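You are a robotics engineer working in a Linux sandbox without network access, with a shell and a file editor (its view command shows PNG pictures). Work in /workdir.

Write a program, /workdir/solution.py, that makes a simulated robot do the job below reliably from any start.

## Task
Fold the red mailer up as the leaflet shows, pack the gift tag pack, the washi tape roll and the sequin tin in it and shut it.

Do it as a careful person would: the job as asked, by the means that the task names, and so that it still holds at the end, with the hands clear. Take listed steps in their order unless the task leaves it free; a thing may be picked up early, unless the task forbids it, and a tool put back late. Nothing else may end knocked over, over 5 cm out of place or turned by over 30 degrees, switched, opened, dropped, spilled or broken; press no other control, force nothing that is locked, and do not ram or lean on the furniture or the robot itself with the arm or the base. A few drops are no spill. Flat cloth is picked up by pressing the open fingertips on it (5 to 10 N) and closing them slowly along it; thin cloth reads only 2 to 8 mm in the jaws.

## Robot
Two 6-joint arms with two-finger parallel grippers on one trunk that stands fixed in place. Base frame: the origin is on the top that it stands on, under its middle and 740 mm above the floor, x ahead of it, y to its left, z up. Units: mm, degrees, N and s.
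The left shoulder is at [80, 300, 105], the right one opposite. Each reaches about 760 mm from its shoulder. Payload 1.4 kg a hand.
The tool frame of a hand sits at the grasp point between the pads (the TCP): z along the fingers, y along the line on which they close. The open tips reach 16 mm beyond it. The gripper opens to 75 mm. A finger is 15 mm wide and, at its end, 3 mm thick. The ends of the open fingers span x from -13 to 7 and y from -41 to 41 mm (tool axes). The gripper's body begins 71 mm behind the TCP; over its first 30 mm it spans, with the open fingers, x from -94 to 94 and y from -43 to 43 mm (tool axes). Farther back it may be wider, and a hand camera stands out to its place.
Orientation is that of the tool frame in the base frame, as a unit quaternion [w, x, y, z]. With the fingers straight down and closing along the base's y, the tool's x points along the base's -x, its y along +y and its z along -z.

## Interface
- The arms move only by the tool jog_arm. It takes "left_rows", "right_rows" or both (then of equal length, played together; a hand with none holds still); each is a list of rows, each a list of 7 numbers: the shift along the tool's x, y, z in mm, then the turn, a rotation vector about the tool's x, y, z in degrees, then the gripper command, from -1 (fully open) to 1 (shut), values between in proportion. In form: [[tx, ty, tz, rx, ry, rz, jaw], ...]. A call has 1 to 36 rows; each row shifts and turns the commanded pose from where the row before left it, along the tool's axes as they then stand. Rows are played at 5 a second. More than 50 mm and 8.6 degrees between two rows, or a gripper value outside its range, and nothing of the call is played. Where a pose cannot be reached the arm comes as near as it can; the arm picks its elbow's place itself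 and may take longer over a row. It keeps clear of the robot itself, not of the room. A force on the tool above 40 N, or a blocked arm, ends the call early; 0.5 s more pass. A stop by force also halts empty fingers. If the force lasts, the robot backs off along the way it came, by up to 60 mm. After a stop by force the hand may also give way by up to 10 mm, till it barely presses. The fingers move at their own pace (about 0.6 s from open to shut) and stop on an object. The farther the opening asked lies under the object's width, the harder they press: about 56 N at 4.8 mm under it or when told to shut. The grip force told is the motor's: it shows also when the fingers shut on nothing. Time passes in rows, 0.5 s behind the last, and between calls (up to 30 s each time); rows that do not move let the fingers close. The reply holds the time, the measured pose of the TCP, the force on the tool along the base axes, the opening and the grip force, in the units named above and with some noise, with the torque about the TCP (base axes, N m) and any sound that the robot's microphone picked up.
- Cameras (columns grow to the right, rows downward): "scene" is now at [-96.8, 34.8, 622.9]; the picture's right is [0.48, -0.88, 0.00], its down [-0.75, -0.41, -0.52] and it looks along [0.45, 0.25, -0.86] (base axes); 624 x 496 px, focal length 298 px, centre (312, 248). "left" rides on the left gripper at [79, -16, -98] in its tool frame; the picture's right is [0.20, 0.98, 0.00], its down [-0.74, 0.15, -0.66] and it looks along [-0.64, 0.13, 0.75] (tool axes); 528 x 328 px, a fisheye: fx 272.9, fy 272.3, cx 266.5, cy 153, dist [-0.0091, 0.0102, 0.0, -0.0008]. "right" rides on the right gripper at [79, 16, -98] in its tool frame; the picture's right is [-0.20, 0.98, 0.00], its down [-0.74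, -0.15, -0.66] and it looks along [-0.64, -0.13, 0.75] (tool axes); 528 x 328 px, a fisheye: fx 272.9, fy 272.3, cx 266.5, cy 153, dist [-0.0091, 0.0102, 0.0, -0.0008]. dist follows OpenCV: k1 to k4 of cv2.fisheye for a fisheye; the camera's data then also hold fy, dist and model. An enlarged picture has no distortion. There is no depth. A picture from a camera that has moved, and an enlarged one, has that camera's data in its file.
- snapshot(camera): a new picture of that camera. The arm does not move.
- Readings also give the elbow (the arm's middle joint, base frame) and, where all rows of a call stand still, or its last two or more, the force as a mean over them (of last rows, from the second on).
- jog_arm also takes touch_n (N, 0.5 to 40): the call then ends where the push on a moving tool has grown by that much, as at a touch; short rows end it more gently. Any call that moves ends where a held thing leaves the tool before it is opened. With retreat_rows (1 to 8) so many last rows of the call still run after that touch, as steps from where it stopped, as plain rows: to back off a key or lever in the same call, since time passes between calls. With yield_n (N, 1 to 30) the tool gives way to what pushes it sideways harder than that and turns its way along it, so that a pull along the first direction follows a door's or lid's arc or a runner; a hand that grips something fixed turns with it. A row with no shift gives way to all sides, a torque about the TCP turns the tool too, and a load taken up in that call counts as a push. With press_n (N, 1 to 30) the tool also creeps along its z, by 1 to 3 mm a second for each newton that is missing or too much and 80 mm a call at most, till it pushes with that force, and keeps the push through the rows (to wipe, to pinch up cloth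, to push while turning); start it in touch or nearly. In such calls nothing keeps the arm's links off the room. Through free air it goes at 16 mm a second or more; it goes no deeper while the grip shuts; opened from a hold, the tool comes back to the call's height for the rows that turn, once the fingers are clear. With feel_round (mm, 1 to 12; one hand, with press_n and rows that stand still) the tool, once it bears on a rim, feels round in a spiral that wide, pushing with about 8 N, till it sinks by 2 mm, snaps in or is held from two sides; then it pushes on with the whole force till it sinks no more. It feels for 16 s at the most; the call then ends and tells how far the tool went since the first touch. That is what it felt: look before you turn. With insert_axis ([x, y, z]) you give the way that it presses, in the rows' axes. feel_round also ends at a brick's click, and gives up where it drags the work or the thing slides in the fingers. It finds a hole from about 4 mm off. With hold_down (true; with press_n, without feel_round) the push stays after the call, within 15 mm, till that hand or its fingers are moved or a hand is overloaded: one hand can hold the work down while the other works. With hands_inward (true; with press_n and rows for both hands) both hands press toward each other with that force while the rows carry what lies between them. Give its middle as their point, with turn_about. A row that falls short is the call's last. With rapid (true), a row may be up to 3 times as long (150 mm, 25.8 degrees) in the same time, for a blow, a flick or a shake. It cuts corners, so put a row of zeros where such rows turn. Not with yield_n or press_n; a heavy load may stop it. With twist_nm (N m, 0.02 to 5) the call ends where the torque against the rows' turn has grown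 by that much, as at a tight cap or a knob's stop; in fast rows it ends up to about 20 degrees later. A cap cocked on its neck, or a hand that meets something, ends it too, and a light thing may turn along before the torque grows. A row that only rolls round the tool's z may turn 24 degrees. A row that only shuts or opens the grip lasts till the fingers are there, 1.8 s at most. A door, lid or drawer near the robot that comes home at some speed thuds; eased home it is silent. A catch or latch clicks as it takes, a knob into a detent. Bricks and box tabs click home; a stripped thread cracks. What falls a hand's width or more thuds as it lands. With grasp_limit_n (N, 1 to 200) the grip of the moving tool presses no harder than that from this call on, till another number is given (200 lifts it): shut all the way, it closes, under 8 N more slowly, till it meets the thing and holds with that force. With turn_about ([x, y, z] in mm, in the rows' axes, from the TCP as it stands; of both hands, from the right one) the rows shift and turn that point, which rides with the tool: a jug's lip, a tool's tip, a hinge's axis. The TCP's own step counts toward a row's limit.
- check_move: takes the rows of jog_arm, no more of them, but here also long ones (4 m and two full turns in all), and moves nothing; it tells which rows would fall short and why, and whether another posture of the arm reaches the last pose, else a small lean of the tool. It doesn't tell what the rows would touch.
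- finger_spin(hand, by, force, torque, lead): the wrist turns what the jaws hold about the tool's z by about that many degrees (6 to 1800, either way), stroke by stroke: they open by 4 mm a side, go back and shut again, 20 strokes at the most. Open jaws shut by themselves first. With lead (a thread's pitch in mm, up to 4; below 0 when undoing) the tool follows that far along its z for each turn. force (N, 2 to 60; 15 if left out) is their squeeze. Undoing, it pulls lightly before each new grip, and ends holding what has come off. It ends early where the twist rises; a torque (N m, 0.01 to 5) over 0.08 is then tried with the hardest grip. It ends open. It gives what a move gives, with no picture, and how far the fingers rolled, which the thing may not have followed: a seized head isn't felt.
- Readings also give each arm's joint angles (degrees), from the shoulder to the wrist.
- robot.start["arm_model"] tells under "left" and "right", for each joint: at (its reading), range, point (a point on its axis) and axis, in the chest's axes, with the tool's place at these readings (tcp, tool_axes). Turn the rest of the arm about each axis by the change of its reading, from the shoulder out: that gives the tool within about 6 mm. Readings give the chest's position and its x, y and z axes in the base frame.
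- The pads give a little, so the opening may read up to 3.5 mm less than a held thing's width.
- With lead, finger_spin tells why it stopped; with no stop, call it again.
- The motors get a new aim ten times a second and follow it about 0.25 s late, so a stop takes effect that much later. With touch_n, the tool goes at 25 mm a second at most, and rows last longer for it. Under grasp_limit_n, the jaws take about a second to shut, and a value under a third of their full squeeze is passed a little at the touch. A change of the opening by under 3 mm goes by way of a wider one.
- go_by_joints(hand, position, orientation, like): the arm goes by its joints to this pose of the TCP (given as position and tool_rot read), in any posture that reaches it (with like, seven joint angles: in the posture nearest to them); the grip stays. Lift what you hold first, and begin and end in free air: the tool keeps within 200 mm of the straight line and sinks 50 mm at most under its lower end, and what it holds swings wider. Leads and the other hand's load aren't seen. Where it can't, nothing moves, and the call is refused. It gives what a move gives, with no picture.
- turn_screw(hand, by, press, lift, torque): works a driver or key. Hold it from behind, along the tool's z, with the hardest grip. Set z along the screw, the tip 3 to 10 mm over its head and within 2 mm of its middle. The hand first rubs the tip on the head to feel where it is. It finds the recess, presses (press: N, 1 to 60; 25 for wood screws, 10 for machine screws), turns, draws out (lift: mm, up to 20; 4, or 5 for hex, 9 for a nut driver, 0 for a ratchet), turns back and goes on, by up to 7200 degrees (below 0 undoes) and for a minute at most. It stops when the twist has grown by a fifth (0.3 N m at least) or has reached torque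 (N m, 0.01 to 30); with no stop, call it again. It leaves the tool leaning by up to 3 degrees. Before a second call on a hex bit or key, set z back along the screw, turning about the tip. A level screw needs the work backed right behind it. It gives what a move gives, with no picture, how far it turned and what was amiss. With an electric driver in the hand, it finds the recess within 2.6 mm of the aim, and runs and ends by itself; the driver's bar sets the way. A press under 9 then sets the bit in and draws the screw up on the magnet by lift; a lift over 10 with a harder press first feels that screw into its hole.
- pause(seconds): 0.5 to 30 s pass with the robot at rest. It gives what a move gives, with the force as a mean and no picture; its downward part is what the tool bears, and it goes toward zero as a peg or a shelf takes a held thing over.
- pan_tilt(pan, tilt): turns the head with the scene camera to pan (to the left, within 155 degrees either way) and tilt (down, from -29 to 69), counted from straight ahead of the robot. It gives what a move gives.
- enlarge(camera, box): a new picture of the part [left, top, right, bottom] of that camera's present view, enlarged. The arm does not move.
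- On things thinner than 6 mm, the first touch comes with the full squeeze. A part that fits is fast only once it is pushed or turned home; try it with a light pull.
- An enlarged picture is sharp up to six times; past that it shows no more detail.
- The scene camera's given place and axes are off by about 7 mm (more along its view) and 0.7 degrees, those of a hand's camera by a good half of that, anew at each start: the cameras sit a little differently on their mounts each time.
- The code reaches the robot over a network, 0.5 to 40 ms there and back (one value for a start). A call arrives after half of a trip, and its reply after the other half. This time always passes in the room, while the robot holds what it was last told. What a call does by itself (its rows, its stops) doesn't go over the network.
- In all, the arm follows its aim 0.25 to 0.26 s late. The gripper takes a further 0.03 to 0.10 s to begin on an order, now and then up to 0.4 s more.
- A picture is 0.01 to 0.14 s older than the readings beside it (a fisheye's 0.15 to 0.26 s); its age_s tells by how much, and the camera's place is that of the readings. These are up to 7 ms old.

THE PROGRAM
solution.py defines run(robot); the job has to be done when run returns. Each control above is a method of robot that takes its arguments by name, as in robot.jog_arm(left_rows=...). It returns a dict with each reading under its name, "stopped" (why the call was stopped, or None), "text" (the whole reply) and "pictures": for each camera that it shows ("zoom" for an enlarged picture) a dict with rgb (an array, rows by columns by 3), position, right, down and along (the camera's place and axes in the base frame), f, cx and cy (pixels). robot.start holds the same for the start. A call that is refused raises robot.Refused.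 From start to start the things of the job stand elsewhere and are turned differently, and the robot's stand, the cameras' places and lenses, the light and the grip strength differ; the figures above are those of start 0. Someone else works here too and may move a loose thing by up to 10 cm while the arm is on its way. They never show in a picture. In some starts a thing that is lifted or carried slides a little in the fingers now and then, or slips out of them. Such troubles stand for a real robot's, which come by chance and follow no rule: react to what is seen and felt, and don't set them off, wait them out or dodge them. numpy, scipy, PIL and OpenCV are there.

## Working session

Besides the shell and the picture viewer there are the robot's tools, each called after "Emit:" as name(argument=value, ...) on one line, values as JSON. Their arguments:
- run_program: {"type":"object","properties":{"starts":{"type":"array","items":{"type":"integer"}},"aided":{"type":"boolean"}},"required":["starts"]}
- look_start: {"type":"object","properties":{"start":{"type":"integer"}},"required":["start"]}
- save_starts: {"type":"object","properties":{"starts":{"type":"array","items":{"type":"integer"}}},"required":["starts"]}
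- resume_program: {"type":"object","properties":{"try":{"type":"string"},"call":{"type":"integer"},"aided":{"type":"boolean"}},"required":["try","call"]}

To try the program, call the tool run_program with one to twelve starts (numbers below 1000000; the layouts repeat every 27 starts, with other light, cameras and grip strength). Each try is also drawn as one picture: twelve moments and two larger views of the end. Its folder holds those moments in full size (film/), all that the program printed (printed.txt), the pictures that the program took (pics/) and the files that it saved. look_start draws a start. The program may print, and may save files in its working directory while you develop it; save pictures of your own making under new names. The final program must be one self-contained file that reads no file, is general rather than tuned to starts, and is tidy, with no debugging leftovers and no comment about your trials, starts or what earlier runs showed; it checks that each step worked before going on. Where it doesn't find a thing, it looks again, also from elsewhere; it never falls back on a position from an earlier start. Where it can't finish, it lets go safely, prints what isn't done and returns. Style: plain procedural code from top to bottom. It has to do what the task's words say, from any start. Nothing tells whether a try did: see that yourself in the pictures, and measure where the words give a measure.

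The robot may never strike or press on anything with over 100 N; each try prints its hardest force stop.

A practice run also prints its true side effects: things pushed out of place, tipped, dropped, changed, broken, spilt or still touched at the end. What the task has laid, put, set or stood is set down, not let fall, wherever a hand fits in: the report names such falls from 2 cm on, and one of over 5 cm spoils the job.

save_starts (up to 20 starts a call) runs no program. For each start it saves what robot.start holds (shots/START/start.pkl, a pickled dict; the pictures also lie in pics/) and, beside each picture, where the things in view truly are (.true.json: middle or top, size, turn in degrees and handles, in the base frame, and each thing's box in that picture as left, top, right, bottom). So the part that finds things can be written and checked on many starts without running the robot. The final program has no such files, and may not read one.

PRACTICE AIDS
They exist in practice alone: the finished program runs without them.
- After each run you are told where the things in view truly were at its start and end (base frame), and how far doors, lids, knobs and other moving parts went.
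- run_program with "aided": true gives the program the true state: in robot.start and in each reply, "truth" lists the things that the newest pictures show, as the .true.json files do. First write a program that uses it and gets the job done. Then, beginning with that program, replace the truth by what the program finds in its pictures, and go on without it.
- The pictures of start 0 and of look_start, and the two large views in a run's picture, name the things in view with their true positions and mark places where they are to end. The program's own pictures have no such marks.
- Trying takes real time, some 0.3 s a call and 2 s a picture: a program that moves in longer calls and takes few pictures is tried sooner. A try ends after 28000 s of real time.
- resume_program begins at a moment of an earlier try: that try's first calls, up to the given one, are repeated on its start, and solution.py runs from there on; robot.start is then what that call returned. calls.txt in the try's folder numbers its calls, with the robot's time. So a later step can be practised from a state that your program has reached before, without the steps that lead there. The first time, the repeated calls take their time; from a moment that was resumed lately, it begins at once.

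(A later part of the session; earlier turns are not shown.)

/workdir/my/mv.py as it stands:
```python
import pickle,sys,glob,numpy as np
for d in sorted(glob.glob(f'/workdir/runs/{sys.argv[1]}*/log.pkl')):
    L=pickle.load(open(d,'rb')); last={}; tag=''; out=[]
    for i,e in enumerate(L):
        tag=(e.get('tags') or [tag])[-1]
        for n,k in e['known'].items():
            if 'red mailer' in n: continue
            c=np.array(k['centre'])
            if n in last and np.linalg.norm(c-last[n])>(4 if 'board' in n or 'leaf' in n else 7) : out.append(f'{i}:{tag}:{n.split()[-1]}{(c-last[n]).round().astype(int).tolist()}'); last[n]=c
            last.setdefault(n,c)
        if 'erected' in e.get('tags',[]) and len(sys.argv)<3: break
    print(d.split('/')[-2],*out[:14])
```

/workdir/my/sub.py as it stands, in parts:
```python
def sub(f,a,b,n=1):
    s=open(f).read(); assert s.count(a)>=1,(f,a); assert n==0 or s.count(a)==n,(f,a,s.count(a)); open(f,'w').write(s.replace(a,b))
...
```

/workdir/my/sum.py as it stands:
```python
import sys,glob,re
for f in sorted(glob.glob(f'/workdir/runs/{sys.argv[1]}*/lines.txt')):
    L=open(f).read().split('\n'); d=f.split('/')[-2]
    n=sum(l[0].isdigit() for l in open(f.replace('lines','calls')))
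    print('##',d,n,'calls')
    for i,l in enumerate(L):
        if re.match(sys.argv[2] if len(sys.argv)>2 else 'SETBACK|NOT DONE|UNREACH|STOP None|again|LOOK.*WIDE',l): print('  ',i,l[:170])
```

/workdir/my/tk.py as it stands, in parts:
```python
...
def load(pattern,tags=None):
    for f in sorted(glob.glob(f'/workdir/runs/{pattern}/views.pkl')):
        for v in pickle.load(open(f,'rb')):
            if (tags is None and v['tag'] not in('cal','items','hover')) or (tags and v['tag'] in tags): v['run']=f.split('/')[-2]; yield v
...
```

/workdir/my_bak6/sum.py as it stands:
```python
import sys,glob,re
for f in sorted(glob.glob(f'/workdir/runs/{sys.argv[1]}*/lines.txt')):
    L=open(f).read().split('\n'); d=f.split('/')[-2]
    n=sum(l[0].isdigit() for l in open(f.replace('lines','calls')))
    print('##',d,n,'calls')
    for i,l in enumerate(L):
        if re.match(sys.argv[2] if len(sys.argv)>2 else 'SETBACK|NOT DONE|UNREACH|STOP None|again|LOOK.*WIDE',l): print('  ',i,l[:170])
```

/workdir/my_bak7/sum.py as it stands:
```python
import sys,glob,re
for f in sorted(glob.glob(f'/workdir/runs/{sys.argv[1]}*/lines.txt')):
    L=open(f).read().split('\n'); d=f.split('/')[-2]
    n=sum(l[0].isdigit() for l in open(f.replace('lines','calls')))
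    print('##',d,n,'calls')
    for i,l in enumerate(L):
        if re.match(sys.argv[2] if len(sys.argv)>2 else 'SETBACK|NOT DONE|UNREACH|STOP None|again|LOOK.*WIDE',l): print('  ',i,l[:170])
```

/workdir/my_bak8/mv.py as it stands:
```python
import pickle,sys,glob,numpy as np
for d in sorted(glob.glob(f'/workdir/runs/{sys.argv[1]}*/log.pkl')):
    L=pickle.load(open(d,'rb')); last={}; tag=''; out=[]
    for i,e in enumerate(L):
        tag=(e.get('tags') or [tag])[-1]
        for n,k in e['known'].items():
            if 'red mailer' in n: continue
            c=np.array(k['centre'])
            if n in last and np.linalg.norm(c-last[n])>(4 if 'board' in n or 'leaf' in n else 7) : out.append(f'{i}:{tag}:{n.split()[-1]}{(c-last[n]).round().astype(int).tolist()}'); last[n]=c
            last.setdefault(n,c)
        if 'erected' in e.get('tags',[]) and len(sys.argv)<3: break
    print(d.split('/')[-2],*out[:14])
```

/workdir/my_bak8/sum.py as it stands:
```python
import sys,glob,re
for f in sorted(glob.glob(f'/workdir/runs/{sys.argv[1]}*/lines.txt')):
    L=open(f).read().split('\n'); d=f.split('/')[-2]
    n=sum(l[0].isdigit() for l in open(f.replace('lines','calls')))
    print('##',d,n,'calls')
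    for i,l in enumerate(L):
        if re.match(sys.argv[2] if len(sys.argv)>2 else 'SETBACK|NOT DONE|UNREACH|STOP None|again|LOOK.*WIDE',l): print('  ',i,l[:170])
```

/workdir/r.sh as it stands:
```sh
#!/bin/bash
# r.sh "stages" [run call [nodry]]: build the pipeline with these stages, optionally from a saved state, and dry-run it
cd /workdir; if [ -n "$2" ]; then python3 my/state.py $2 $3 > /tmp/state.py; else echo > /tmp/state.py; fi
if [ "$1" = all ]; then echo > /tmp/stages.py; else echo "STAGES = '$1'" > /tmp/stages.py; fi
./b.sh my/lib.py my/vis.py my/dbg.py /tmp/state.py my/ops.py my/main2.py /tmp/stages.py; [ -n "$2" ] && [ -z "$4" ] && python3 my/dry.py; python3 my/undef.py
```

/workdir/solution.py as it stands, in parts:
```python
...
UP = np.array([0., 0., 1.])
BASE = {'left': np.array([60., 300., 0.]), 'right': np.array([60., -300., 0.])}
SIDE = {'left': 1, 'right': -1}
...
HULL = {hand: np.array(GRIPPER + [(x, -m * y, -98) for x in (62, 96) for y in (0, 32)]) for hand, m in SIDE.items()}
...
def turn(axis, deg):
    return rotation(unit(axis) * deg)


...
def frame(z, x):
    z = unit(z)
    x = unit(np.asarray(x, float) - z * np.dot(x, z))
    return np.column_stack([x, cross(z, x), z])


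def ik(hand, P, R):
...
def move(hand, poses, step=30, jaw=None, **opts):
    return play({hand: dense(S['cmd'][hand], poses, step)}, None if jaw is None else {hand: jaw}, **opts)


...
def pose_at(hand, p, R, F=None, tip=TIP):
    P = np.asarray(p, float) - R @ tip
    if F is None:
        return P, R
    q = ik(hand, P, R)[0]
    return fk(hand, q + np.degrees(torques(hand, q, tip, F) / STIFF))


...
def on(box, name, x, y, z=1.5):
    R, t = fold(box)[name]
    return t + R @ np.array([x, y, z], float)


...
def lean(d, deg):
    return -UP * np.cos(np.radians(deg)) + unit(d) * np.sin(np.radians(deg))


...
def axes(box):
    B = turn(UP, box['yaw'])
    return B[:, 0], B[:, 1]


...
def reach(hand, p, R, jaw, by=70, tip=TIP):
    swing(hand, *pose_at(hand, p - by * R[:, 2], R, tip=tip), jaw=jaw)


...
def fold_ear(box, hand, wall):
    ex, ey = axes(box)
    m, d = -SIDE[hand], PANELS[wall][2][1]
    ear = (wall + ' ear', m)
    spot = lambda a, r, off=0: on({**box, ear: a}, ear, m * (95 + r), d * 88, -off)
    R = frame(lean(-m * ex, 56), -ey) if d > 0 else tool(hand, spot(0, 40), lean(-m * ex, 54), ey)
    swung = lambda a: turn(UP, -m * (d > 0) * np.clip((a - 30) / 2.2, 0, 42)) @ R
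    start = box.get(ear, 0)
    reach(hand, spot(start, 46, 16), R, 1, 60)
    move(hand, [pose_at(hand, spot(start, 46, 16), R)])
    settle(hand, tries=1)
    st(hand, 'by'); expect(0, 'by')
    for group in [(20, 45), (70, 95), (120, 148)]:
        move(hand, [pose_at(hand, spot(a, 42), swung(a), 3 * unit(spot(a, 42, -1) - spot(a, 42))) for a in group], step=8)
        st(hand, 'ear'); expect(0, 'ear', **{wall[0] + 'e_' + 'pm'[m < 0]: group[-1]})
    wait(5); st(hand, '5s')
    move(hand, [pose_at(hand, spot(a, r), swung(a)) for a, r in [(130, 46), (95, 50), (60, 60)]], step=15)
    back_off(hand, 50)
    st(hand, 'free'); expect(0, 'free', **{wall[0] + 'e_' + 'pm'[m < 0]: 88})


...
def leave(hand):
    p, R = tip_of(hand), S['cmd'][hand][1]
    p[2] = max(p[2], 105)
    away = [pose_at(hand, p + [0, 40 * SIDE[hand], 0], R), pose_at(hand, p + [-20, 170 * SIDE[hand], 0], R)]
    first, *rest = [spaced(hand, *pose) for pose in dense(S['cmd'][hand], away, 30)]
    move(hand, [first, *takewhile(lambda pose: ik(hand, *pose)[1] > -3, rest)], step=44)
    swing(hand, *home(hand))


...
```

```bash
cd /workdir; cp -r my my_bak9; python3 my/sum.py 087 'SETBACK|NOT DONE|STOP|again' 2>/dev/null; python3 my/mv.py 087; grep -n -A75 "LOOK turn_blank" runs/087_start89/lines.txt | tail -110 | cut -c1-220
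```

```text
## 087_start61 550 calls
   189 SETBACK fetch the gift tag pack is not under the hand
   286 STOP stopped in row 1 (left hand): the held thing left the tool; the commanded pose is now the measured one []
## 087_start71 522 calls
   188 STOP None ["row 20 (row 20: the arm would meet the robot's body; short by 5.0 mm and 1.0 degrees)"]
   260 STOP stopped in row 7 (left hand): the held thing left the tool; the commanded pose is now the measured one []
## 087_start72 512 calls
## 087_start73 518 calls
## 087_start74 549 calls
   275 STOP stopped in row 2 (left hand): the held thing left the tool; the commanded pose is now the measured one []
   278 STOP stopped in row 4 (left hand): the held thing left the tool; the commanded pose is now the measured one []
## 087_start75 510 calls
   185 STOP None ["row 16 (row 16: the arm would meet the robot's body; short by 10.0 mm and 1.0 degrees)"]
   257 STOP stopped in row 8 (left hand): the held thing left the tool; the commanded pose is now the measured one []
## 087_start76 519 calls
   188 STOP None ["row 13 (row 13: the arm would meet the robot's body; short by 7.0 mm and 1.0 degrees)"]
## 087_start77 520 calls
## 087_start78 511 calls
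   185 STOP None ["row 20 (row 20: the arm would meet the robot's body; short by 5.0 mm and 0.0 degrees)"]
   257 STOP stopped in row 8 (left hand): the held thing left the tool; the commanded pose is now the measured one []
## 087_start79 512 calls
   257 STOP stopped in row 6 (left hand): the held thing left the tool; the commanded pose is now the measured one []
## 087_start88 564 calls
   171 again r 75,-10,86 F 4,0,3 w0 (274,20,270) F90 B88 fe+98 be+90 o+90 t+49 i+11 fe-97 be-90
## 087_start89 317 calls
   118 STOP None ["row 9 (row 9: the arm would meet the robot's body; short by 10.0 mm and 2.0 degrees)"]
   142 STOP None ["row 1 (row 1: the arm would meet the robot's body; short by 2.0 mm and 3.0 degrees)"]
   176 NOT DONE fold a back ear in
   178 STOP stopped in row 6 (right hand): the force on the tool passed its limit at 40 N (the readings are from after the stop); the commanded pose is now the measured one []
087_start61 205:ear:pack[8, -3, 0] 208:5s:pack[5, -21, 0] 228:under:pack[3, 38, 0]
087_start71
087_start72
087_start73
087_start74
087_start75
087_start76
087_start77
087_start78
087_start79
087_start88 222:astride:board[-1, -4, 0] 234:5s:pack[4, -15, 0] 235:L:turn_in_ear:pack[1, -7, 0] 252:L:erect_side:pack[0, 9, 0] 254:under:pack[7, 40, 0]
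087_start89 177:L:steady_front:tin[2, -8, 0] 207:L:turn_in_ear:roll[2, -7, 0] 208:L:turn_in_ear:pack[2, -7, 0] 208:L:turn_in_ear:tin[4, -8, 0] 209:L:ears:board[5, -13, 0] 214:astride:roll[3, -7, 0]
70-g 13.1
71-flip l 23,243,5 F -1,4,22 w58 (209,-73,-5) F42 T22 fe-24
72-g 11.1
73-flip l 23,242,5 F -0,5,22 w58 (209,-73,-5) F42 T33 fe-24
74-g 8.2
75-flip l 23,242,4 F -0,5,20 w55 (209,-73,-5) F42 T43 fe-24
76-g 14.3
77-flipped l 22,243,43 F -1,-0,-1 w75 (209,-74,-5) F42 T19 fe-24
78-LOOK raise_back (210,-72,-4) F43 T10 mis1133 WIDE | err fe--24 T-9
79-hold r -9,-17,2 F 2,-6,20 w0 (209,-71,-5) F40 T19 fe-24
80-LOOK bend_back (210,-69,-5) F43 T10 mis921 WIDE | err fe--24 T-9
81-level l 14,321,9 F 1,-0,1 w40 (209,-71,-5) F40 T19 fe-24
82-under l 12,285,7 F 1,2,-1 w40 (209,-71,-5) F40 T19 fe-24
83-pinched l 11,275,38 F -1,-0,-1 w2 (209,-71,-5) F40 B4 L3 T19 fe-24
84-arc l 9,249,108 F -1,4,-2 w2 (210,-70,-5) F40 B20 L10 T8 fe-24
85-arc l 10,192,174 F -1,3,0 w2 (210,-70,-5) F40 B44 L11 fe-24
86-arc l 9,117,211 F -2,5,-1 w2 (210,-70,-5) F40 B71 L9 T-18 fe-24
87-off l 13,254,175 F -1,-1,-2 w30 (210,-70,-5) F40 B26 fe-24
88-LOOK bend_back (210,-68,-5) F43 T13 B27 mis922 WIDE | err fe--24 T+10
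89-low l 15,271,44 F 1,2,-0 w0 (210,-69,-5) F40 B26 fe-24
90-lifted l 17,177,158 F 0,1,0 w0 (210,-69,-5) F40 B52 L4 fe-24
91-down l 13,97,56 F -2,7,8 w0 (210,-69,-5) F40 B60 fe-24
92-over l 13,75,55 F -3,4,2 w0 (210,-69,-5) F40 B78 fe-24
93-over l 13,57,57 F -1,3,1 w0 (210,-69,-5) F40 B97 fe-24
94-over l 13,38,51 F -2,3,2 w0 (210,-69,-5) F40 B118 fe-24
95-over l 13,26,42 F -1,6,5 w0 (210,-69,-5) F40 B135 L-8 fe-24
96-over l 13,23,37 F 0,9,12 w0 (210,-69,-5) F40 B140 L-14 be+-9 fe-24 be--9
97-over l 12,19,31 F 2,11,19 w0 (210,-69,-5) F40 B147 L-23 be+-27 fe-24 be--27
98-dwell l 12,15,25 F 1,5,13 w0 (210,-69,-5) F40 B156 L-34 be+-61 fe-24 be--61
99-free l 12,183,64 F -1,-0,-2 w0 (210,-69,-5) F40 B89 L-14 be+-31 fe-24 be--31
100-LOOK raise_back (208,-66,-6) F38 B90 L-16 be+-11 be--31 mis2111 WIDE | err fe--24 be++20
101-ROOMY (285,-55,-48)  [-68.  66.   0.] 4
102-carry right 115.9 (217,11,-48) 
103-astride r -23,-83,15 F 0,-0,0 w75 (208,-69,-6) F40 B88 L-14 T-3 be+-31 fe-24 be--31
104-closing r -25,-64,19 F 0,2,4 w3 (207,-74,-6) F85 B84 L-14 T-3 be+-31 fe-24 be--31
105-gripped r -26,-61,38 F -0,-1,-0 w2 (206,-72,-6) F80 B87 L-14 T-3 be+-31 fe-24 be--28 tilt8
106-carried r -26,-61,40 F 0,0,1 w2 (207,6,312) F80 B86 L-14 T-3 be+-31 fe--84 be--21 tilt10
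107-left r -37,-97,70 F -1,-0,-1 w75 (227,6,314) F49 B86 L-14 be+-31 fe--43 be--21 tilt11
108:LOOK turn_blank (230,8,315) F58 B80 L-16 be+-11 be--31 mis3020 WIDE | err F+10 B-5 fe-+43 be++20
109-ROOMY (280,0,270)  [-6. 28.  0.] 1
110-carry right 116.0 (274,28,270) 
111-astride r 24,-66,31 F 1,-0,1 w75 (230,5,314) F48 B85 L-14 be+-25 fe--40 be--24 tilt7
112-closing r 20,-62,28 F -1,-0,1 w3 (228,3,315) F85 B81 L-14 be+-24 fe--39 be--24 tilt3
113-gripped r 21,-62,33 F 1,-1,-1 w3 (228,3,315) F83 B83 L-14 be+-24 fe--39 be--24 tilt5
114-carried r 21,-61,37 F -0,0,1 w3 (263,29,270) F81 B87 L-14 be+-30 fe--39 be--24 tilt8
115-left r 26,-93,65 F 0,0,-1 w75 (277,28,269) F49 B85 L-14 be+-30 fe--39 be--24 tilt7
116:LOOK turn_blank (278,29,270) F80 B81 L-16 be+-11 be--31 mis1194 WIDE | err F+31 fe-+39 be++20
117-ROOMY (275,0,270)  [-46.   -6.  -11.5] 5
118-astride r 35,-67,22 F 1,1,1 w75 (277,28,269) F49 B85 L-14 be+-28 fe--39 be--24 tilt7
119-STOP None ["row 9 (row 9: the arm would meet the robot's body; short by 10.0 mm and 2.0 degrees)"]
120-held r 45,-63,8 F -2,1,5 w2 (221,-13,258) F83 B85 L-14 be+-31 fe--37 be--24
121-LOOK steady_front (221,-11,258) F83 B87 L-16 be+-11 be--31 mis769 WIDE | err fe-+37 be++21
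122-by l -143,-84,25 F 1,0,0 w0 (221,-14,258) F83 B85 L-14 be+-31 fe--37 be--24
123-ear l -126,-29,36 F -1,-1,-1 w0 (221,-14,258) F83 B85 L-14 be+-31 fe--37 be--24
124-ear l -88,-29,40 F -1,-0,0 w0 (221,-14,258) F83 B85 L-14 be+-31 fe--37 be--24
125-ear l -61,-57,30 F -1,3,0 w0 (221,-14,258) F83 B85 L-14 be+-31 fe--37 be--24
126-5s l -61,-57,30 F -1,2,0 w0 (221,-14,258) F83 B85 L-14 be+-31 fe--37 be--24
127-free l -168,-21,60 F -0,-0,-2 w0 (221,-14,258) F83 B85 L-14 be+-31 fe--37 be--24
128-LOOK turn_in_ear (220,-12,258) F83 B87 L-16 be+-11 be--31 fe--37 mis482  | err be++21
129-by l -122,-110,23 F -0,0,1 w0 (221,-14,258) F83 B85 L-14 be+-31 fe--35 be--24
130-ear l -126,-30,30 F -0,-3,-1 w0 (221,-14,258) F83 B85 L-14 be+-31 fe-56 be--24
131-ear l -90,-25,31 F -1,-1,0 w0 (221,-14,258) F83 B85 L-14 be+-31 fe-105 be--24
132-ear l -60,-54,24 F -1,4,-0 w0 (221,-14,258) F83 B85 L-14 be+-31 fe-167 be--24
133-5s l -60,-55,24 F -0,2,0 w0 (221,-14,258) F83 B85 L-14 be+-31 fe-168 be--24
134-free l -169,-19,56 F 2,-1,-1 w0 (221,-14,258) F83 B85 L-14 be+-31 fe-98 be--24
135-LOOK turn_in_ear (220,-12,258) F83 B87 L-16 be+-11 be--31 fe-100 mis394  | err be++21
136-by l -127,101,24 F 1,0,-1 w0 (220,-14,258) F83 B85 L-14 be+-31 fe-98 be--24
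137-ear l -123,22,26 F -2,2,1 w0 (220,-14,258) F83 B86 L-14 be+-31 fe-98 be-63
138-ear l -88,17,33 F -1,2,-1 w0 (220,-14,258) F83 B80 L-14 be+-31 fe-98 be-104
139-ear l -58,40,35 F -2,-3,0 w0 (220,-14,258) F83 B80 L-14 be+-31 fe-98 be-151
140-5s l -58,41,35 F -1,-3,-1 w0 (220,-14,258) F83 B80 L-14 be+-31 fe-98 be-152
141-free l -166,-4,52 F 0,0,-1 w0 (220,-14,258) F83 B80 L-14 be+-31 fe-98 be-88
142-LOOK turn_in_ear (220,-13,258) F83 B82 L-16 be+-11 be-90 fe-90 mis643  | err be++21
143-STOP None ["row 1 (row 1: the arm would meet the robot's body; short by 2.0 mm and 3.0 degrees)"]
144-LOOK ears (222,-20,260) F48 B84 L-16 be+-11 be-90 fe-90 mis1118 WIDE | err be++19
145-ROOMY (275,0,270)  [-8. 28.  0.] 1
146-astride l -35,-85,22 F 0,-0,0 w75 (222,-22,259) F48 B82 L-14 be+-29 fe-98 be-88
147-held l -38,-68,24 F 1,1,17 w2 (267,31,270) F82 B81 L-14 be+-29 fe-98 be-88
148-LOOK steady_front (265,31,270) F83 B83 L-16 be+-11 be-90 fe-90 mis1175 WIDE | err be++19
149-by r 142,-80,22 F 0,0,-1 w0 (267,31,270) F82 B81 L-14 be+-25 fe-98 be-88
150-ear r 123,-29,30 F 1,-1,0 w0 (267,31,270) F82 B81 L-14 fe+58 be+-25 fe-98 be-88
151-ear r 89,-23,31 F 2,-3,-1 w0 (267,31,270) F82 B81 L-14 fe+103 be+-25 fe-98 be-88
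152-ear r 59,-50,26 F 1,1,2 w0 (267,31,270) F82 B81 L-14 fe+160 be+-25 fe-98 be-88
153-5s r 59,-50,26 F 1,2,1 w0 (267,31,270) F82 B81 L-14 fe+161 be+-25 fe-98 be-88
154-free r 168,-15,53 F -3,-1,-3 w0 (267,31,270) F82 B81 L-14 fe+94 be+-25 fe-98 be-88
155-LOOK turn_in_ear (265,32,270) F83 B83 L-16 be+-11 be-90 fe-90 fe+97 mis1112 WIDE | err be++14
156-by r 139,95,22 F 3,1,2 w0 (267,31,270) F82 B82 L-14 fe+94 be+-40 fe-98 be-88
157-ear r 116,15,30 F 1,2,-2 w0 (267,31,270) F82 B82 L-14 fe+94 be+-31 fe-98 be-88
158-ear r 82,14,36 F -0,2,0 w0 (267,31,270) F82 B82 L-14 fe+94 be+-31 fe-98 be-88
159-ear r 53,39,37 F 2,-1,2 w0 (267,31,270) F82 B82 L-14 fe+94 be+-31 fe-98 be-88
160-5s r 53,40,37 F 0,-1,-0 w0 (267,31,270) F82 B82 L-14 fe+94 be+-31 fe-98 be-88
161-free r 161,-6,55 F -2,0,-2 w0 (267,31,270) F82 B82 L-14 fe+94 be+-31 fe-98 be-88
162-LOOK turn_in_ear (265,32,270) F83 B84 L-16 be+-34 be-90 fe-90 fe+90 mis779 WIDE | err
163-by r 120,91,16 F 1,-3,-0 w0 (266,32,270) F82 B84 L-14 fe+94 be+-57 fe-98 be-88
164-ear r 119,9,29 F 1,1,0 w0 (266,32,270) F82 B83 L-14 fe+94 be+-32 fe-98 be-88
165-ear r 83,7,35 F 2,1,1 w0 (266,32,270) F82 B83 L-14 fe+94 be+-32 fe-98 be-88
166-ear r 57,33,34 F 1,-1,1 w0 (266,32,270) F82 B83 L-15 fe+94 be+-32 fe-98 be-88
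167-5s r 56,33,34 F -0,-1,1 w0 (266,32,270) F82 B83 L-15 fe+94 be+-32 fe-98 be-88
168-free r 163,-11,55 F -1,-0,-2 w0 (266,32,270) F82 B83 L-15 fe+76 be+-32 fe-98 be-88
169-LOOK turn_in_ear (264,32,271) F83 B85 L-16 be+-35 be-90 fe-90 fe+90 mis734 WIDE | err fe++14
170-by r 120,94,20 F 0,-0,1 w0 (266,33,270) F82 B84 L-15 fe+76 be+-58 fe-98 be-88
171-ear r 118,11,28 F 0,1,0 w0 (266,33,270) F82 B83 L-15 fe+76 be+-32 fe-98 be-88
172-ear r 84,11,35 F 0,1,-0 w0 (266,33,270) F82 B83 L-15 fe+76 be+-32 fe-98 be-88
173-ear r 56,37,33 F 2,-1,0 w0 (266,33,270) F82 B83 L-15 fe+91 be+-32 fe-98 be-88
174-5s r 56,37,33 F 1,-1,0 w0 (266,33,270) F82 B83 L-15 fe+91 be+-32 fe-98 be-88
175-free r 160,-9,52 F -1,-1,-1 w0 (266,32,270) F82 B83 L-15 fe+88 be+-32 fe-98 be-88
176-LOOK turn_in_ear (264,33,271) F83 B85 L-16 be+-35 be-90 fe-90 fe+90 mis721 WIDE | err
177-NOT DONE fold a back ear in
178-UNREACH right 5 6 (array([-41.6,  14.7, 110.3,  90.6,  43.7, -41.3]), np.float64(-2.5609093406857966))
179-STOP stopped in row 6 (right hand): the force on the tool passed its limit at 40 N (the readings are from after the stop); the commanded pose is now the measured one []
```

View /workdir/runs/087_start89/film.png

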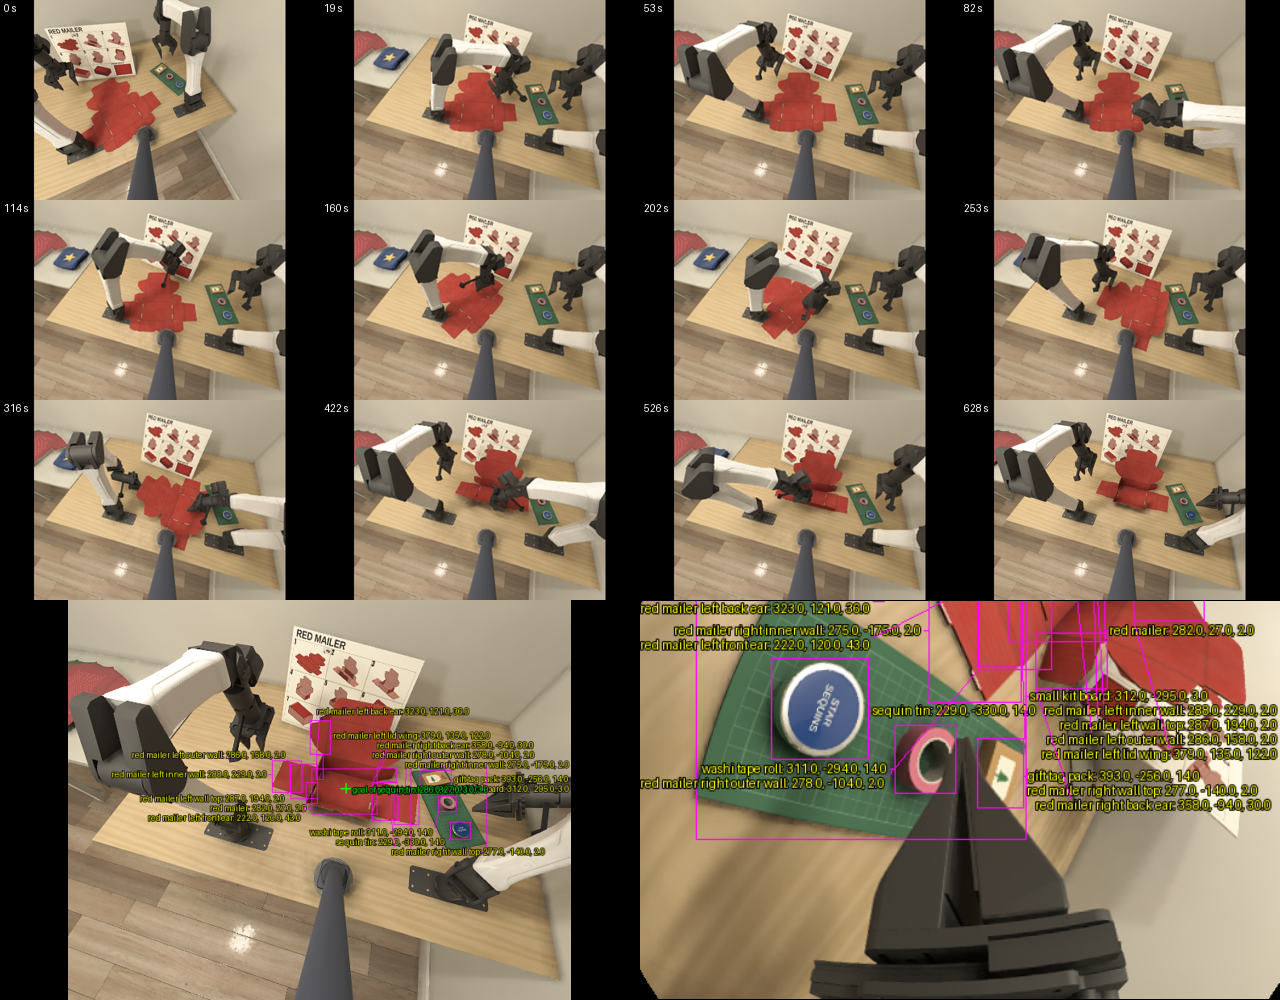

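```bash
cd /workdir && for d in runs/087_start* runs/086_start*; do echo $d $(grep -B3 "^dwell" $d/lines.txt | head -4 | sed -E 's/^(over|dwell) ([lr]) (-?[0-9]+),(-?[0-9]+),(-?[0-9]+) F (-?[0-9]+),(-?[0-9]+),(-?[0-9]+) .* (B[0-9]+).*/[\4,\5 F\7,\8 \9]/' ) $(grep -A1 "^dwell" $d/lines.txt | sed -n 2p | cut -d' ' -f7-); done
python3 - <<'E'
import pickle,numpy as np
for r in ['087_start61','087_start88','087_start89','086_start35','086_start62','086_start7','086_start34']:
    L=pickle.load(open(f'/workdir/runs/{r}/log.pkl','rb'))
    last=None;tag=''
    print(r)
    for i,e in enumerate(L):
        tag=e.get('tags',[tag])[-1]
        k=e['known'].get('mailer leaflet')
        if k:
            c=np.array([*k['centre'][:2],k['yaw']])
            if last is None or abs(c-last).max()>1.5: print('  ',i,tag,c); last=c
E
```

```text
runs/087_start61 [32,38 F6,4 B134] [30,35 F7,9 B138] [27,31 F11,18 B144] [26,29 F9,17 B147] (264,-89,-9) F39 B84 L-7 be+-13 be--13
runs/087_start71 [22,44 F2,3 B134] [19,40 F6,8 B138] [15,34 F7,15 B144] [15,33 F6,13 B146] (267,84,186) F37 B85 be+-12 be--12
runs/087_start72 [25,43 F3,4 B132] [22,38 F6,7 B137] [18,32 F6,15 B143] [17,31 F6,14 B144] (266,-82,-6) F38 B84 T-3 be+-9 be--9
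runs/087_start73 [25,44 F3,2 B133] [22,40 F6,9 B138] [18,34 F9,16 B144] [16,32 F7,14 B147] (265,-80,-7) F38 B85 L-4 be+-13 be--13
runs/087_start74 [26,41 F4,2 B134] [22,36 F6,9 B140] [19,31 F10,15 B146] [18,30 F7,14 B148] (267,-66,-4) F31 B86 be+-14 be--14
runs/087_start75 [22,44 F3,4 B134] [19,39 F6,11 B139] [16,34 F6,15 B144] [14,33 F7,14 B146] (271,-83,-7) F37 B85 be+-13 be--13
runs/087_start76 [20,45 F1,3 B134] [17,40 F5,9 B138] [14,35 F7,14 B144] [13,33 F6,14 B146] (259,91,187) F38 B85 L-3 be+-12 be--12
runs/087_start77 [24,43 F2,5 B133] [21,40 F5,8 B138] [17,33 F8,17 B145] [15,32 F7,15 B147] (268,-71,-5) F33 B85 be+-12 be--12
runs/087_start78 [24,43 F3,3 B134] [21,39 F7,7 B139] [17,33 F8,15 B145] [16,31 F7,15 B147] (273,-79,-6) F35 B86 be+-13 be--13
runs/087_start79 [23,45 F2,3 B133] [19,39 F6,7 B139] [15,33 F6,14 B145] [14,32 F6,14 B147] (264,81,184) F32 B86 T-5 be+-13 be--13
runs/087_start88 [27,40 F5,5 B136] [24,37 F7,9 B141] [21,32 F10,17 B147] [19,28 F7,15 B152] (275,-70,-9) F32 B89 T-10 be+-22 fe-9 be--22
runs/087_start89 [26,42 F6,5 B135] [23,37 F9,12 B140] [19,31 F11,19 B147] [15,25 F5,13 B156] (210,-69,-5) F40 B89 L-14 be+-31 fe-24 be--31
runs/086_start34 [24,47 F4,3 B134] [21,43 F6,8 B138] [17,36 F9,16 B146] [16,34 F6,14 B148] (258,-90,1) F39 B86 L-5 be+-16 be--16
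runs/086_start35 [25,45 F4,5 B133] [22,40 F8,11 B138] [17,34 F9,15 B146] [16,31 F7,15 B149] (222,-71,-12) F39 B84 L-12 T-3 be+-36 fe-18 be--16
runs/086_start58 [25,40 F4,5 B134] [22,37 F7,8 B138] [18,31 F8,16 B144] [17,29 F8,16 B147] (267,-93,-5) F37 B85 L-6 be+-13 be--13
runs/086_start60 [23,43 F4,4 B135] [20,38 F6,8 B140] [16,33 F9,15 B147] [15,30 F6,14 B150] (262,76,184) F31 B88 T-5 be+-19 be--19
runs/086_start62 [26,45 F4,5 B132] [21,41 F7,9 B138] [18,34 F8,17 B144] [17,33 F8,14 B147] (207,-81,-9) F39 B84 L-9 T-3 be+-28 fe-21 be--13
runs/086_start64 [24,44 F2,2 B134] [21,39 F5,8 B138] [18,34 F6,15 B144] [17,32 F6,13 B146] (273,-89,-7) F34 B85 be+-11 be--11
runs/086_start65 [24,47 F2,2 B130] [19,39 F5,6 B138] [15,33 F5,13 B143] [15,32 F4,12 B145] (267,68,183) F30 B84 T-4 be+-10 be--10
runs/086_start67 [24,47 F3,4 B132] [19,42 F8,8 B138] [15,36 F6,15 B144] [14,34 F5,13 B146] (263,86,186) F41 B84 L-4 be+-12 be--12
runs/086_start68 [21,45 F2,2 B134] [18,41 F6,6 B138] [14,35 F7,14 B144] [13,33 F6,14 B146] (269,82,186) F37 B85 be+-11 be--11
runs/086_start69 [23,43 F3,4 B134] [20,38 F5,8 B139] [16,33 F6,15 B145] [15,31 F7,14 B147] (266,69,183) F32 B86 T-6 be+-13 be--13
runs/086_start7 [26,43 F2,4 B134] [23,40 F7,9 B139] [19,35 F8,18 B145] [18,33 F8,15 B148] (271,-88,-9) F37 B85 L-4 be+-14 fe-7 be--14
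runs/086_start70 [24,45 F2,2 B134] [20,41 F6,8 B138] [16,35 F7,16 B145] [15,33 F6,13 B147] (267,-83,-5) F38 B85 L-3 be+-13 be--13
087_start61
   0  [573. 134. -99.]
087_start88
   0  [573. 134. -99.]
087_start89
   0  [ 568.  105. -105.]
086_start35
   0  [ 568.  105. -105.]
086_start62
   0  [ 568.  105. -105.]
   451 L:fold_wings [ 580.  110. -102.]
086_start7
   0  [573. 134. -99.]
086_start34
   0  [573. 134. -99.]
```

```bash
cd /workdir && cat my/sub.py && python3 - <<'E'
exec(open('/workdir/my/sub.py').read())
sub(O,"""    swung = lambda a: turn(UP, -m * (d > 0) * np.clip((a - 30) / 2.2, 0, 42)) @ R
    start = box.get(ear, 0)
    reach(hand, spot(start, 46, 16), R, 1, 60)
    move(hand, [pose_at(hand, spot(start, 46, 16), R)])
""","""    swung = lambda a: turn(UP, -m * (d > 0) * np.interp(a, [-40, -12, 30, 122], [-22, 0, 0, 42])) @ R
    start = box.get(ear, 0)
    behind = spot(start, 46, np.interp(start, [-40, -12], [30, 16]))
    reach(hand, behind, swung(start), 1, 60)
    move(hand, [pose_at(hand, behind, swung(start))])
""")
sub(M,"""    away = [pose_at(hand, p + [0, 40 * SIDE[hand], 0], R), pose_at(hand, p + [-20, 170 * SIDE[hand], 0], R)]
""","""    away = [pose_at(hand, p + [0, 40 * SIDE[hand], 0], R), pose_at(hand, p + [-20, 170 * SIDE[hand], 0], R)]
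""",0) if 0 else None
sub(O,"""    away = [pose_at(hand, p + [0, 40 * SIDE[hand], 0], R), pose_at(hand, p + [-20, 170 * SIDE[hand], 0], R)]
""","""    out = np.array([0, SIDE[hand] * np.clip(275 - SIDE[hand] * p[1], 0, 170), 0])
    away = [pose_at(hand, p + out / 4, R), pose_at(hand, p + out - [20, 0, 0], R)]
""")
E
./r.sh all; cat > /tmp/t.py <<'E'
import sys; sys.path.insert(0,'/workdir')
exec(open('/workdir/solution.py').read())
for box in (dict(x=275,y=0,yaw=270,back=85),dict(x=266,y=32,yaw=270,back=83),dict(x=221,y=-13,yaw=258,back=85)):
  ex,ey=axes(box)
  for hand in BASE:
    m=-SIDE[hand]; ear=('back ear',m); d=1
    spot = lambda a, r, off=0: on({**box, ear: a}, ear, m * (95 + r), d * 88, -off)
    R = frame(lean(-m * ex, 56), -ey)
    swung = lambda a: turn(UP, -m * (d > 0) * np.interp(a, [-40, -12, 30, 122], [-22, 0, 0, 42])) @ R
    for start in (-12,-35):
        p=spot(start, 46, np.interp(start, [-40, -12], [30, 16])); Q=swung(start)
        print(box['x'],hand,start,p,[ (np.round(ik(hand,*pose_at(hand,p-b*Q[:,2],Q))[1]), (pose_at(hand,p-b*Q[:,2],Q)[0]+HULL[hand]@Q.T)[:,0].max().round()) for b in (0,60)])
E
python3 /tmp/t.py
```

```text
def sub(f,a,b,n=1):
    s=open(f).read(); assert s.count(a)>=1,(f,a); assert n==0 or s.count(a)==n,(f,a,s.count(a)); open(f,'w').write(s.replace(a,b))
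def redef(f,name,new):
    import re
    s=open(f).read(); m=re.search(r'^def %s\(.*?(?=^\S|\Z)'%name,s[0:],re.S|re.M)
    i=s.index('def %s('%name) if s.startswith('def %s('%name) else s.index('\ndef %s('%name)+1
    m=re.search(r'\n(?=[^\s)\]])',s[i+5:]); j=i+5+m.end() if m else len(s)
    open(f,'w').write(s[:i]+(new.strip('\n')+'\n\n\n' if new.strip() else '')+s[j:])
V,O,M,L,D='/workdir/my/vis.py','/workdir/my/ops.py','/workdir/my/main2.py','/workdir/my/lib.py','/workdir/my/dbg.py'
275 left -12 [365.4 136.4  25.6] [(np.float64(32.0), np.float64(459.0)), (np.float64(29.0), np.float64(459.0))]
275 left -35 [388.8 116.   23.5] [(np.float64(19.0), np.float64(516.0)), (np.float64(1.0), np.float64(531.0))]
275 right -12 [ 365.4 -136.4   25.6] [(np.float64(32.0), np.float64(459.0)), (np.float64(29.0), np.float64(459.0))]
275 right -35 [ 388.8 -116.    23.5] [(np.float64(19.0), np.float64(516.0)), (np.float64(1.0), np.float64(531.0))]
266 left -12 [357.2 168.4  24.6] [(np.float64(32.0), np.float64(451.0)), (np.float64(21.0), np.float64(451.0))]
266 left -35 [380.5 148.   21.7] [(np.float64(15.0), np.float64(507.0)), (np.float64(-3.0), np.float64(523.0))]
266 right -12 [ 357.2 -104.4   24.6] [(np.float64(33.0), np.float64(451.0)), (np.float64(32.0), np.float64(451.0))]
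266 right -35 [380.5 -84.   21.7] [(np.float64(27.0), np.float64(507.0)), (np.float64(9.0), np.float64(523.0))]
221 left -12 [337.8 101.6  25.6] [(np.float64(32.0), np.float64(455.0)), (np.float64(21.0), np.float64(465.0))]
221 left -35 [356.4  76.9  23.5] [(np.float64(12.0), np.float64(506.0)), (np.float64(-5.0), np.float64(531.0))]
221 right -12 [ 281.1 -165.2   25.6] [(np.float64(32.0), np.float64(364.0)), (np.float64(32.0), np.float64(353.0))]
221 right -35 [ 308.1 -150.2   23.5] [(np.float64(32.0), np.float64(414.0)), (np.float64(21.0), np.float64(420.0))]
```

```bash
cd /workdir && python3 - <<'E'
exec(open('/workdir/my/sub.py').read())
sub(O,"[-40, -12, 30, 122], [-22, 0, 0, 42]","[-40, -12, 30, 122], [-13, 0, 0, 42]")
E
ls shots/12 shots/12/pics; python3 - <<'E'
import json,glob
for s in (12,39,7,8):
    for f in glob.glob(f'/workdir/shots/{s}/pics/*scene*.true.json'):
        d=json.load(open(f))
        d=d if isinstance(d,list) else d.get('things',d)
        for t in d:
            if 'red mailer ' not in t['name']: print(s,t)
E
python3 -c "import black" ; python3 -c "import yapf"; python3 -c "import autopep8"; python3 -c "import pycodestyle"; python3 -c "import pyflakes"
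```

```text
shots/12:
pics
start.pkl

shots/12/pics:
000_left.json
000_left.png
000_left.true.json
000_right.json
000_right.png
000_right.true.json
000_scene.json
000_scene.png
000_scene.true.json
12 {'name': 'red mailer', 'centre': [140.0, -163.0, 2.0], 'size': [196.0, 123.0, 3.0], 'yaw': -30.0, 'tilt': 0, 'foot_top_z': [0.0, 3.0], 'box': [245, 267, 313, 360]}
12 {'name': 'gift tag pack', 'centre': [418.0, -184.0, 14.0], 'size': [80.0, 50.0, 16.0], 'yaw': 35.0, 'tilt': 0, 'foot_top_z': [6.0, 22.0], 'box': [199, 216, 236, 239]}
12 {'name': 'washi tape roll', 'centre': [465.0, -260.0, 14.0], 'size': [46.0, 45.0, 16.0], 'yaw': 32.0, 'tilt': 0, 'foot_top_z': [6.0, 22.0], 'box': [224, 195, 242, 211]}
12 {'name': 'sequin tin', 'centre': [513.0, -337.0, 14.0], 'size': [50.0, 50.0, 16.0], 'yaw': 32.0, 'tilt': 0, 'foot_top_z': [6.0, 22.0], 'box': [237, 174, 255, 189]}
12 {'name': 'small kit board', 'centre': [465.0, -260.0, 3.0], 'size': [120.0, 280.0, 6.0], 'yaw': 32.0, 'tilt': 0, 'foot_top_z': [0.0, 6.0], 'box': [189, 169, 272, 251]}
12 {'name': 'mailer leaflet', 'centre': [490.0, 124.0, 133.0], 'size': [420.0, 193.0, 265.0], 'yaw': -48.0, 'tilt': 0, 'foot_top_z': [0.0, 265.0], 'box': [0, 126, 165, 380]}
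39 {'name': 'red mailer', 'centre': [140.0, -163.0, 2.0], 'size': [196.0, 123.0, 3.0], 'yaw': -30.0, 'tilt': 0, 'foot_top_z': [0.0, 3.0], 'box': [307, 242, 376, 333]}
39 {'name': 'gift tag pack', 'centre': [418.0, -184.0, 14.0], 'size': [80.0, 50.0, 16.0], 'yaw': 35.0, 'tilt': 0, 'foot_top_z': [6.0, 22.0], 'box': [295, 173, 330, 202]}
39 {'name': 'washi tape roll', 'centre': [465.0, -260.0, 14.0], 'size': [46.0, 45.0, 16.0], 'yaw': 32.0, 'tilt': 0, 'foot_top_z': [6.0, 22.0], 'box': [325, 160, 342, 176]}
39 {'name': 'sequin tin', 'centre': [513.0, -337.0, 14.0], 'size': [50.0, 50.0, 16.0], 'yaw': 32.0, 'tilt': 0, 'foot_top_z': [6.0, 22.0], 'box': [345, 142, 362, 158]}
39 {'name': 'small kit board', 'centre': [465.0, -260.0, 3.0], 'size': [120.0, 280.0, 6.0], 'yaw': 32.0, 'tilt': 0, 'foot_top_z': [0.0, 6.0], 'box': [284, 135, 380, 214]}
39 {'name': 'mailer leaflet', 'centre': [490.0, 124.0, 133.0], 'size': [420.0, 193.0, 265.0], 'yaw': -48.0, 'tilt': 0, 'foot_top_z': [0.0, 265.0], 'box': [28, 52, 268, 280]}
7 {'name': 'red mailer', 'centre': [127.0, 131.0, 2.0], 'size': [196.0, 123.0, 3.0], 'yaw': -86.0, 'tilt': 0, 'foot_top_z': [0.0, 3.0], 'box': [192, 250, 295, 316]}
7 {'name': 'gift tag pack', 'centre': [245.0, -294.0, 14.0], 'size': [80.0, 50.0, 16.0], 'yaw': 92.0, 'tilt': 0, 'foot_top_z': [6.0, 22.0], 'box': [426, 213, 470, 239]}
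7 {'name': 'washi tape roll', 'centre': [335.0, -295.0, 14.0], 'size': [46.0, 45.0, 16.0], 'yaw': 89.0, 'tilt': 0, 'foot_top_z': [6.0, 22.0], 'box': [429, 181, 452, 202]}
7 {'name': 'sequin tin', 'centre': [425.0, -296.0, 14.0], 'size': [50.0, 50.0, 16.0], 'yaw': 89.0, 'tilt': 0, 'foot_top_z': [6.0, 22.0], 'box': [423, 150, 446, 170]}
7 {'name': 'small kit board', 'centre': [335.0, -295.0, 3.0], 'size': [120.0, 280.0, 6.0], 'yaw': 89.0, 'tilt': 0, 'foot_top_z': [0.0, 6.0], 'box': [405, 147, 479, 250]}
7 {'name': 'mailer leaflet', 'centre': [573.0, 134.0, 133.0], 'size': [420.0, 193.0, 265.0], 'yaw': -99.0, 'tilt': 0, 'foot_top_z': [0.0, 265.0], 'box': [149, 0, 352, 157]}
8 {'name': 'red mailer', 'centre': [148.0, 90.0, 2.0], 'size': [196.0, 123.0, 3.0], 'yaw': -77.0, 'tilt': 0, 'foot_top_z': [0.0, 3.0], 'box': [227, 251, 312, 317]}
8 {'name': 'gift tag pack', 'centre': [390.0, -248.0, 14.0], 'size': [80.0, 50.0, 16.0], 'yaw': -66.0, 'tilt': 0, 'foot_top_z': [6.0, 22.0], 'box': [364, 184, 396, 209]}
8 {'name': 'washi tape roll', 'centre': [306.0, -280.0, 14.0], 'size': [46.0, 45.0, 16.0], 'yaw': -69.0, 'tilt': 0, 'foot_top_z': [6.0, 22.0], 'box': [388, 210, 406, 227]}
8 {'name': 'sequin tin', 'centre': [222.0, -312.0, 14.0], 'size': [50.0, 50.0, 16.0], 'yaw': -69.0, 'tilt': 0, 'foot_top_z': [6.0, 22.0], 'box': [406, 234, 426, 252]}
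8 {'name': 'small kit board', 'centre': [306.0, -280.0, 3.0], 'size': [120.0, 280.0, 6.0], 'yaw': -69.0, 'tilt': 0, 'foot_top_z': [0.0, 6.0], 'box': [354, 180, 438, 269]}
8 {'name': 'mailer leaflet', 'centre': [568.0, 105.0, 133.0], 'size': [420.0, 193.0, 265.0], 'yaw': -105.0, 'tilt': 0, 'foot_top_z': [0.0, 265.0], 'box': [173, 62, 334, 194]}Traceback (most recent call last):
  File "<string>", line 1, in <module>
    import black
ModuleNotFoundError: No module named 'black'
Traceback (most recent call last):
  File "<string>", line 1, in <module>
    import yapf
ModuleNotFoundError: No module named 'yapf'
Traceback (most recent call last):
  File "<string>", line 1, in <module>
    import autopep8
ModuleNotFoundError: No module named 'autopep8'
Traceback (most recent call last):
  File "<string>", line 1, in <module>
    import pycodestyle
ModuleNotFoundError: No module named 'pycodestyle'
Traceback (most recent call last):
  File "<string>", line 1, in <module>
    import pyflakes
ModuleNotFoundError: No module named 'pyflakes'
```

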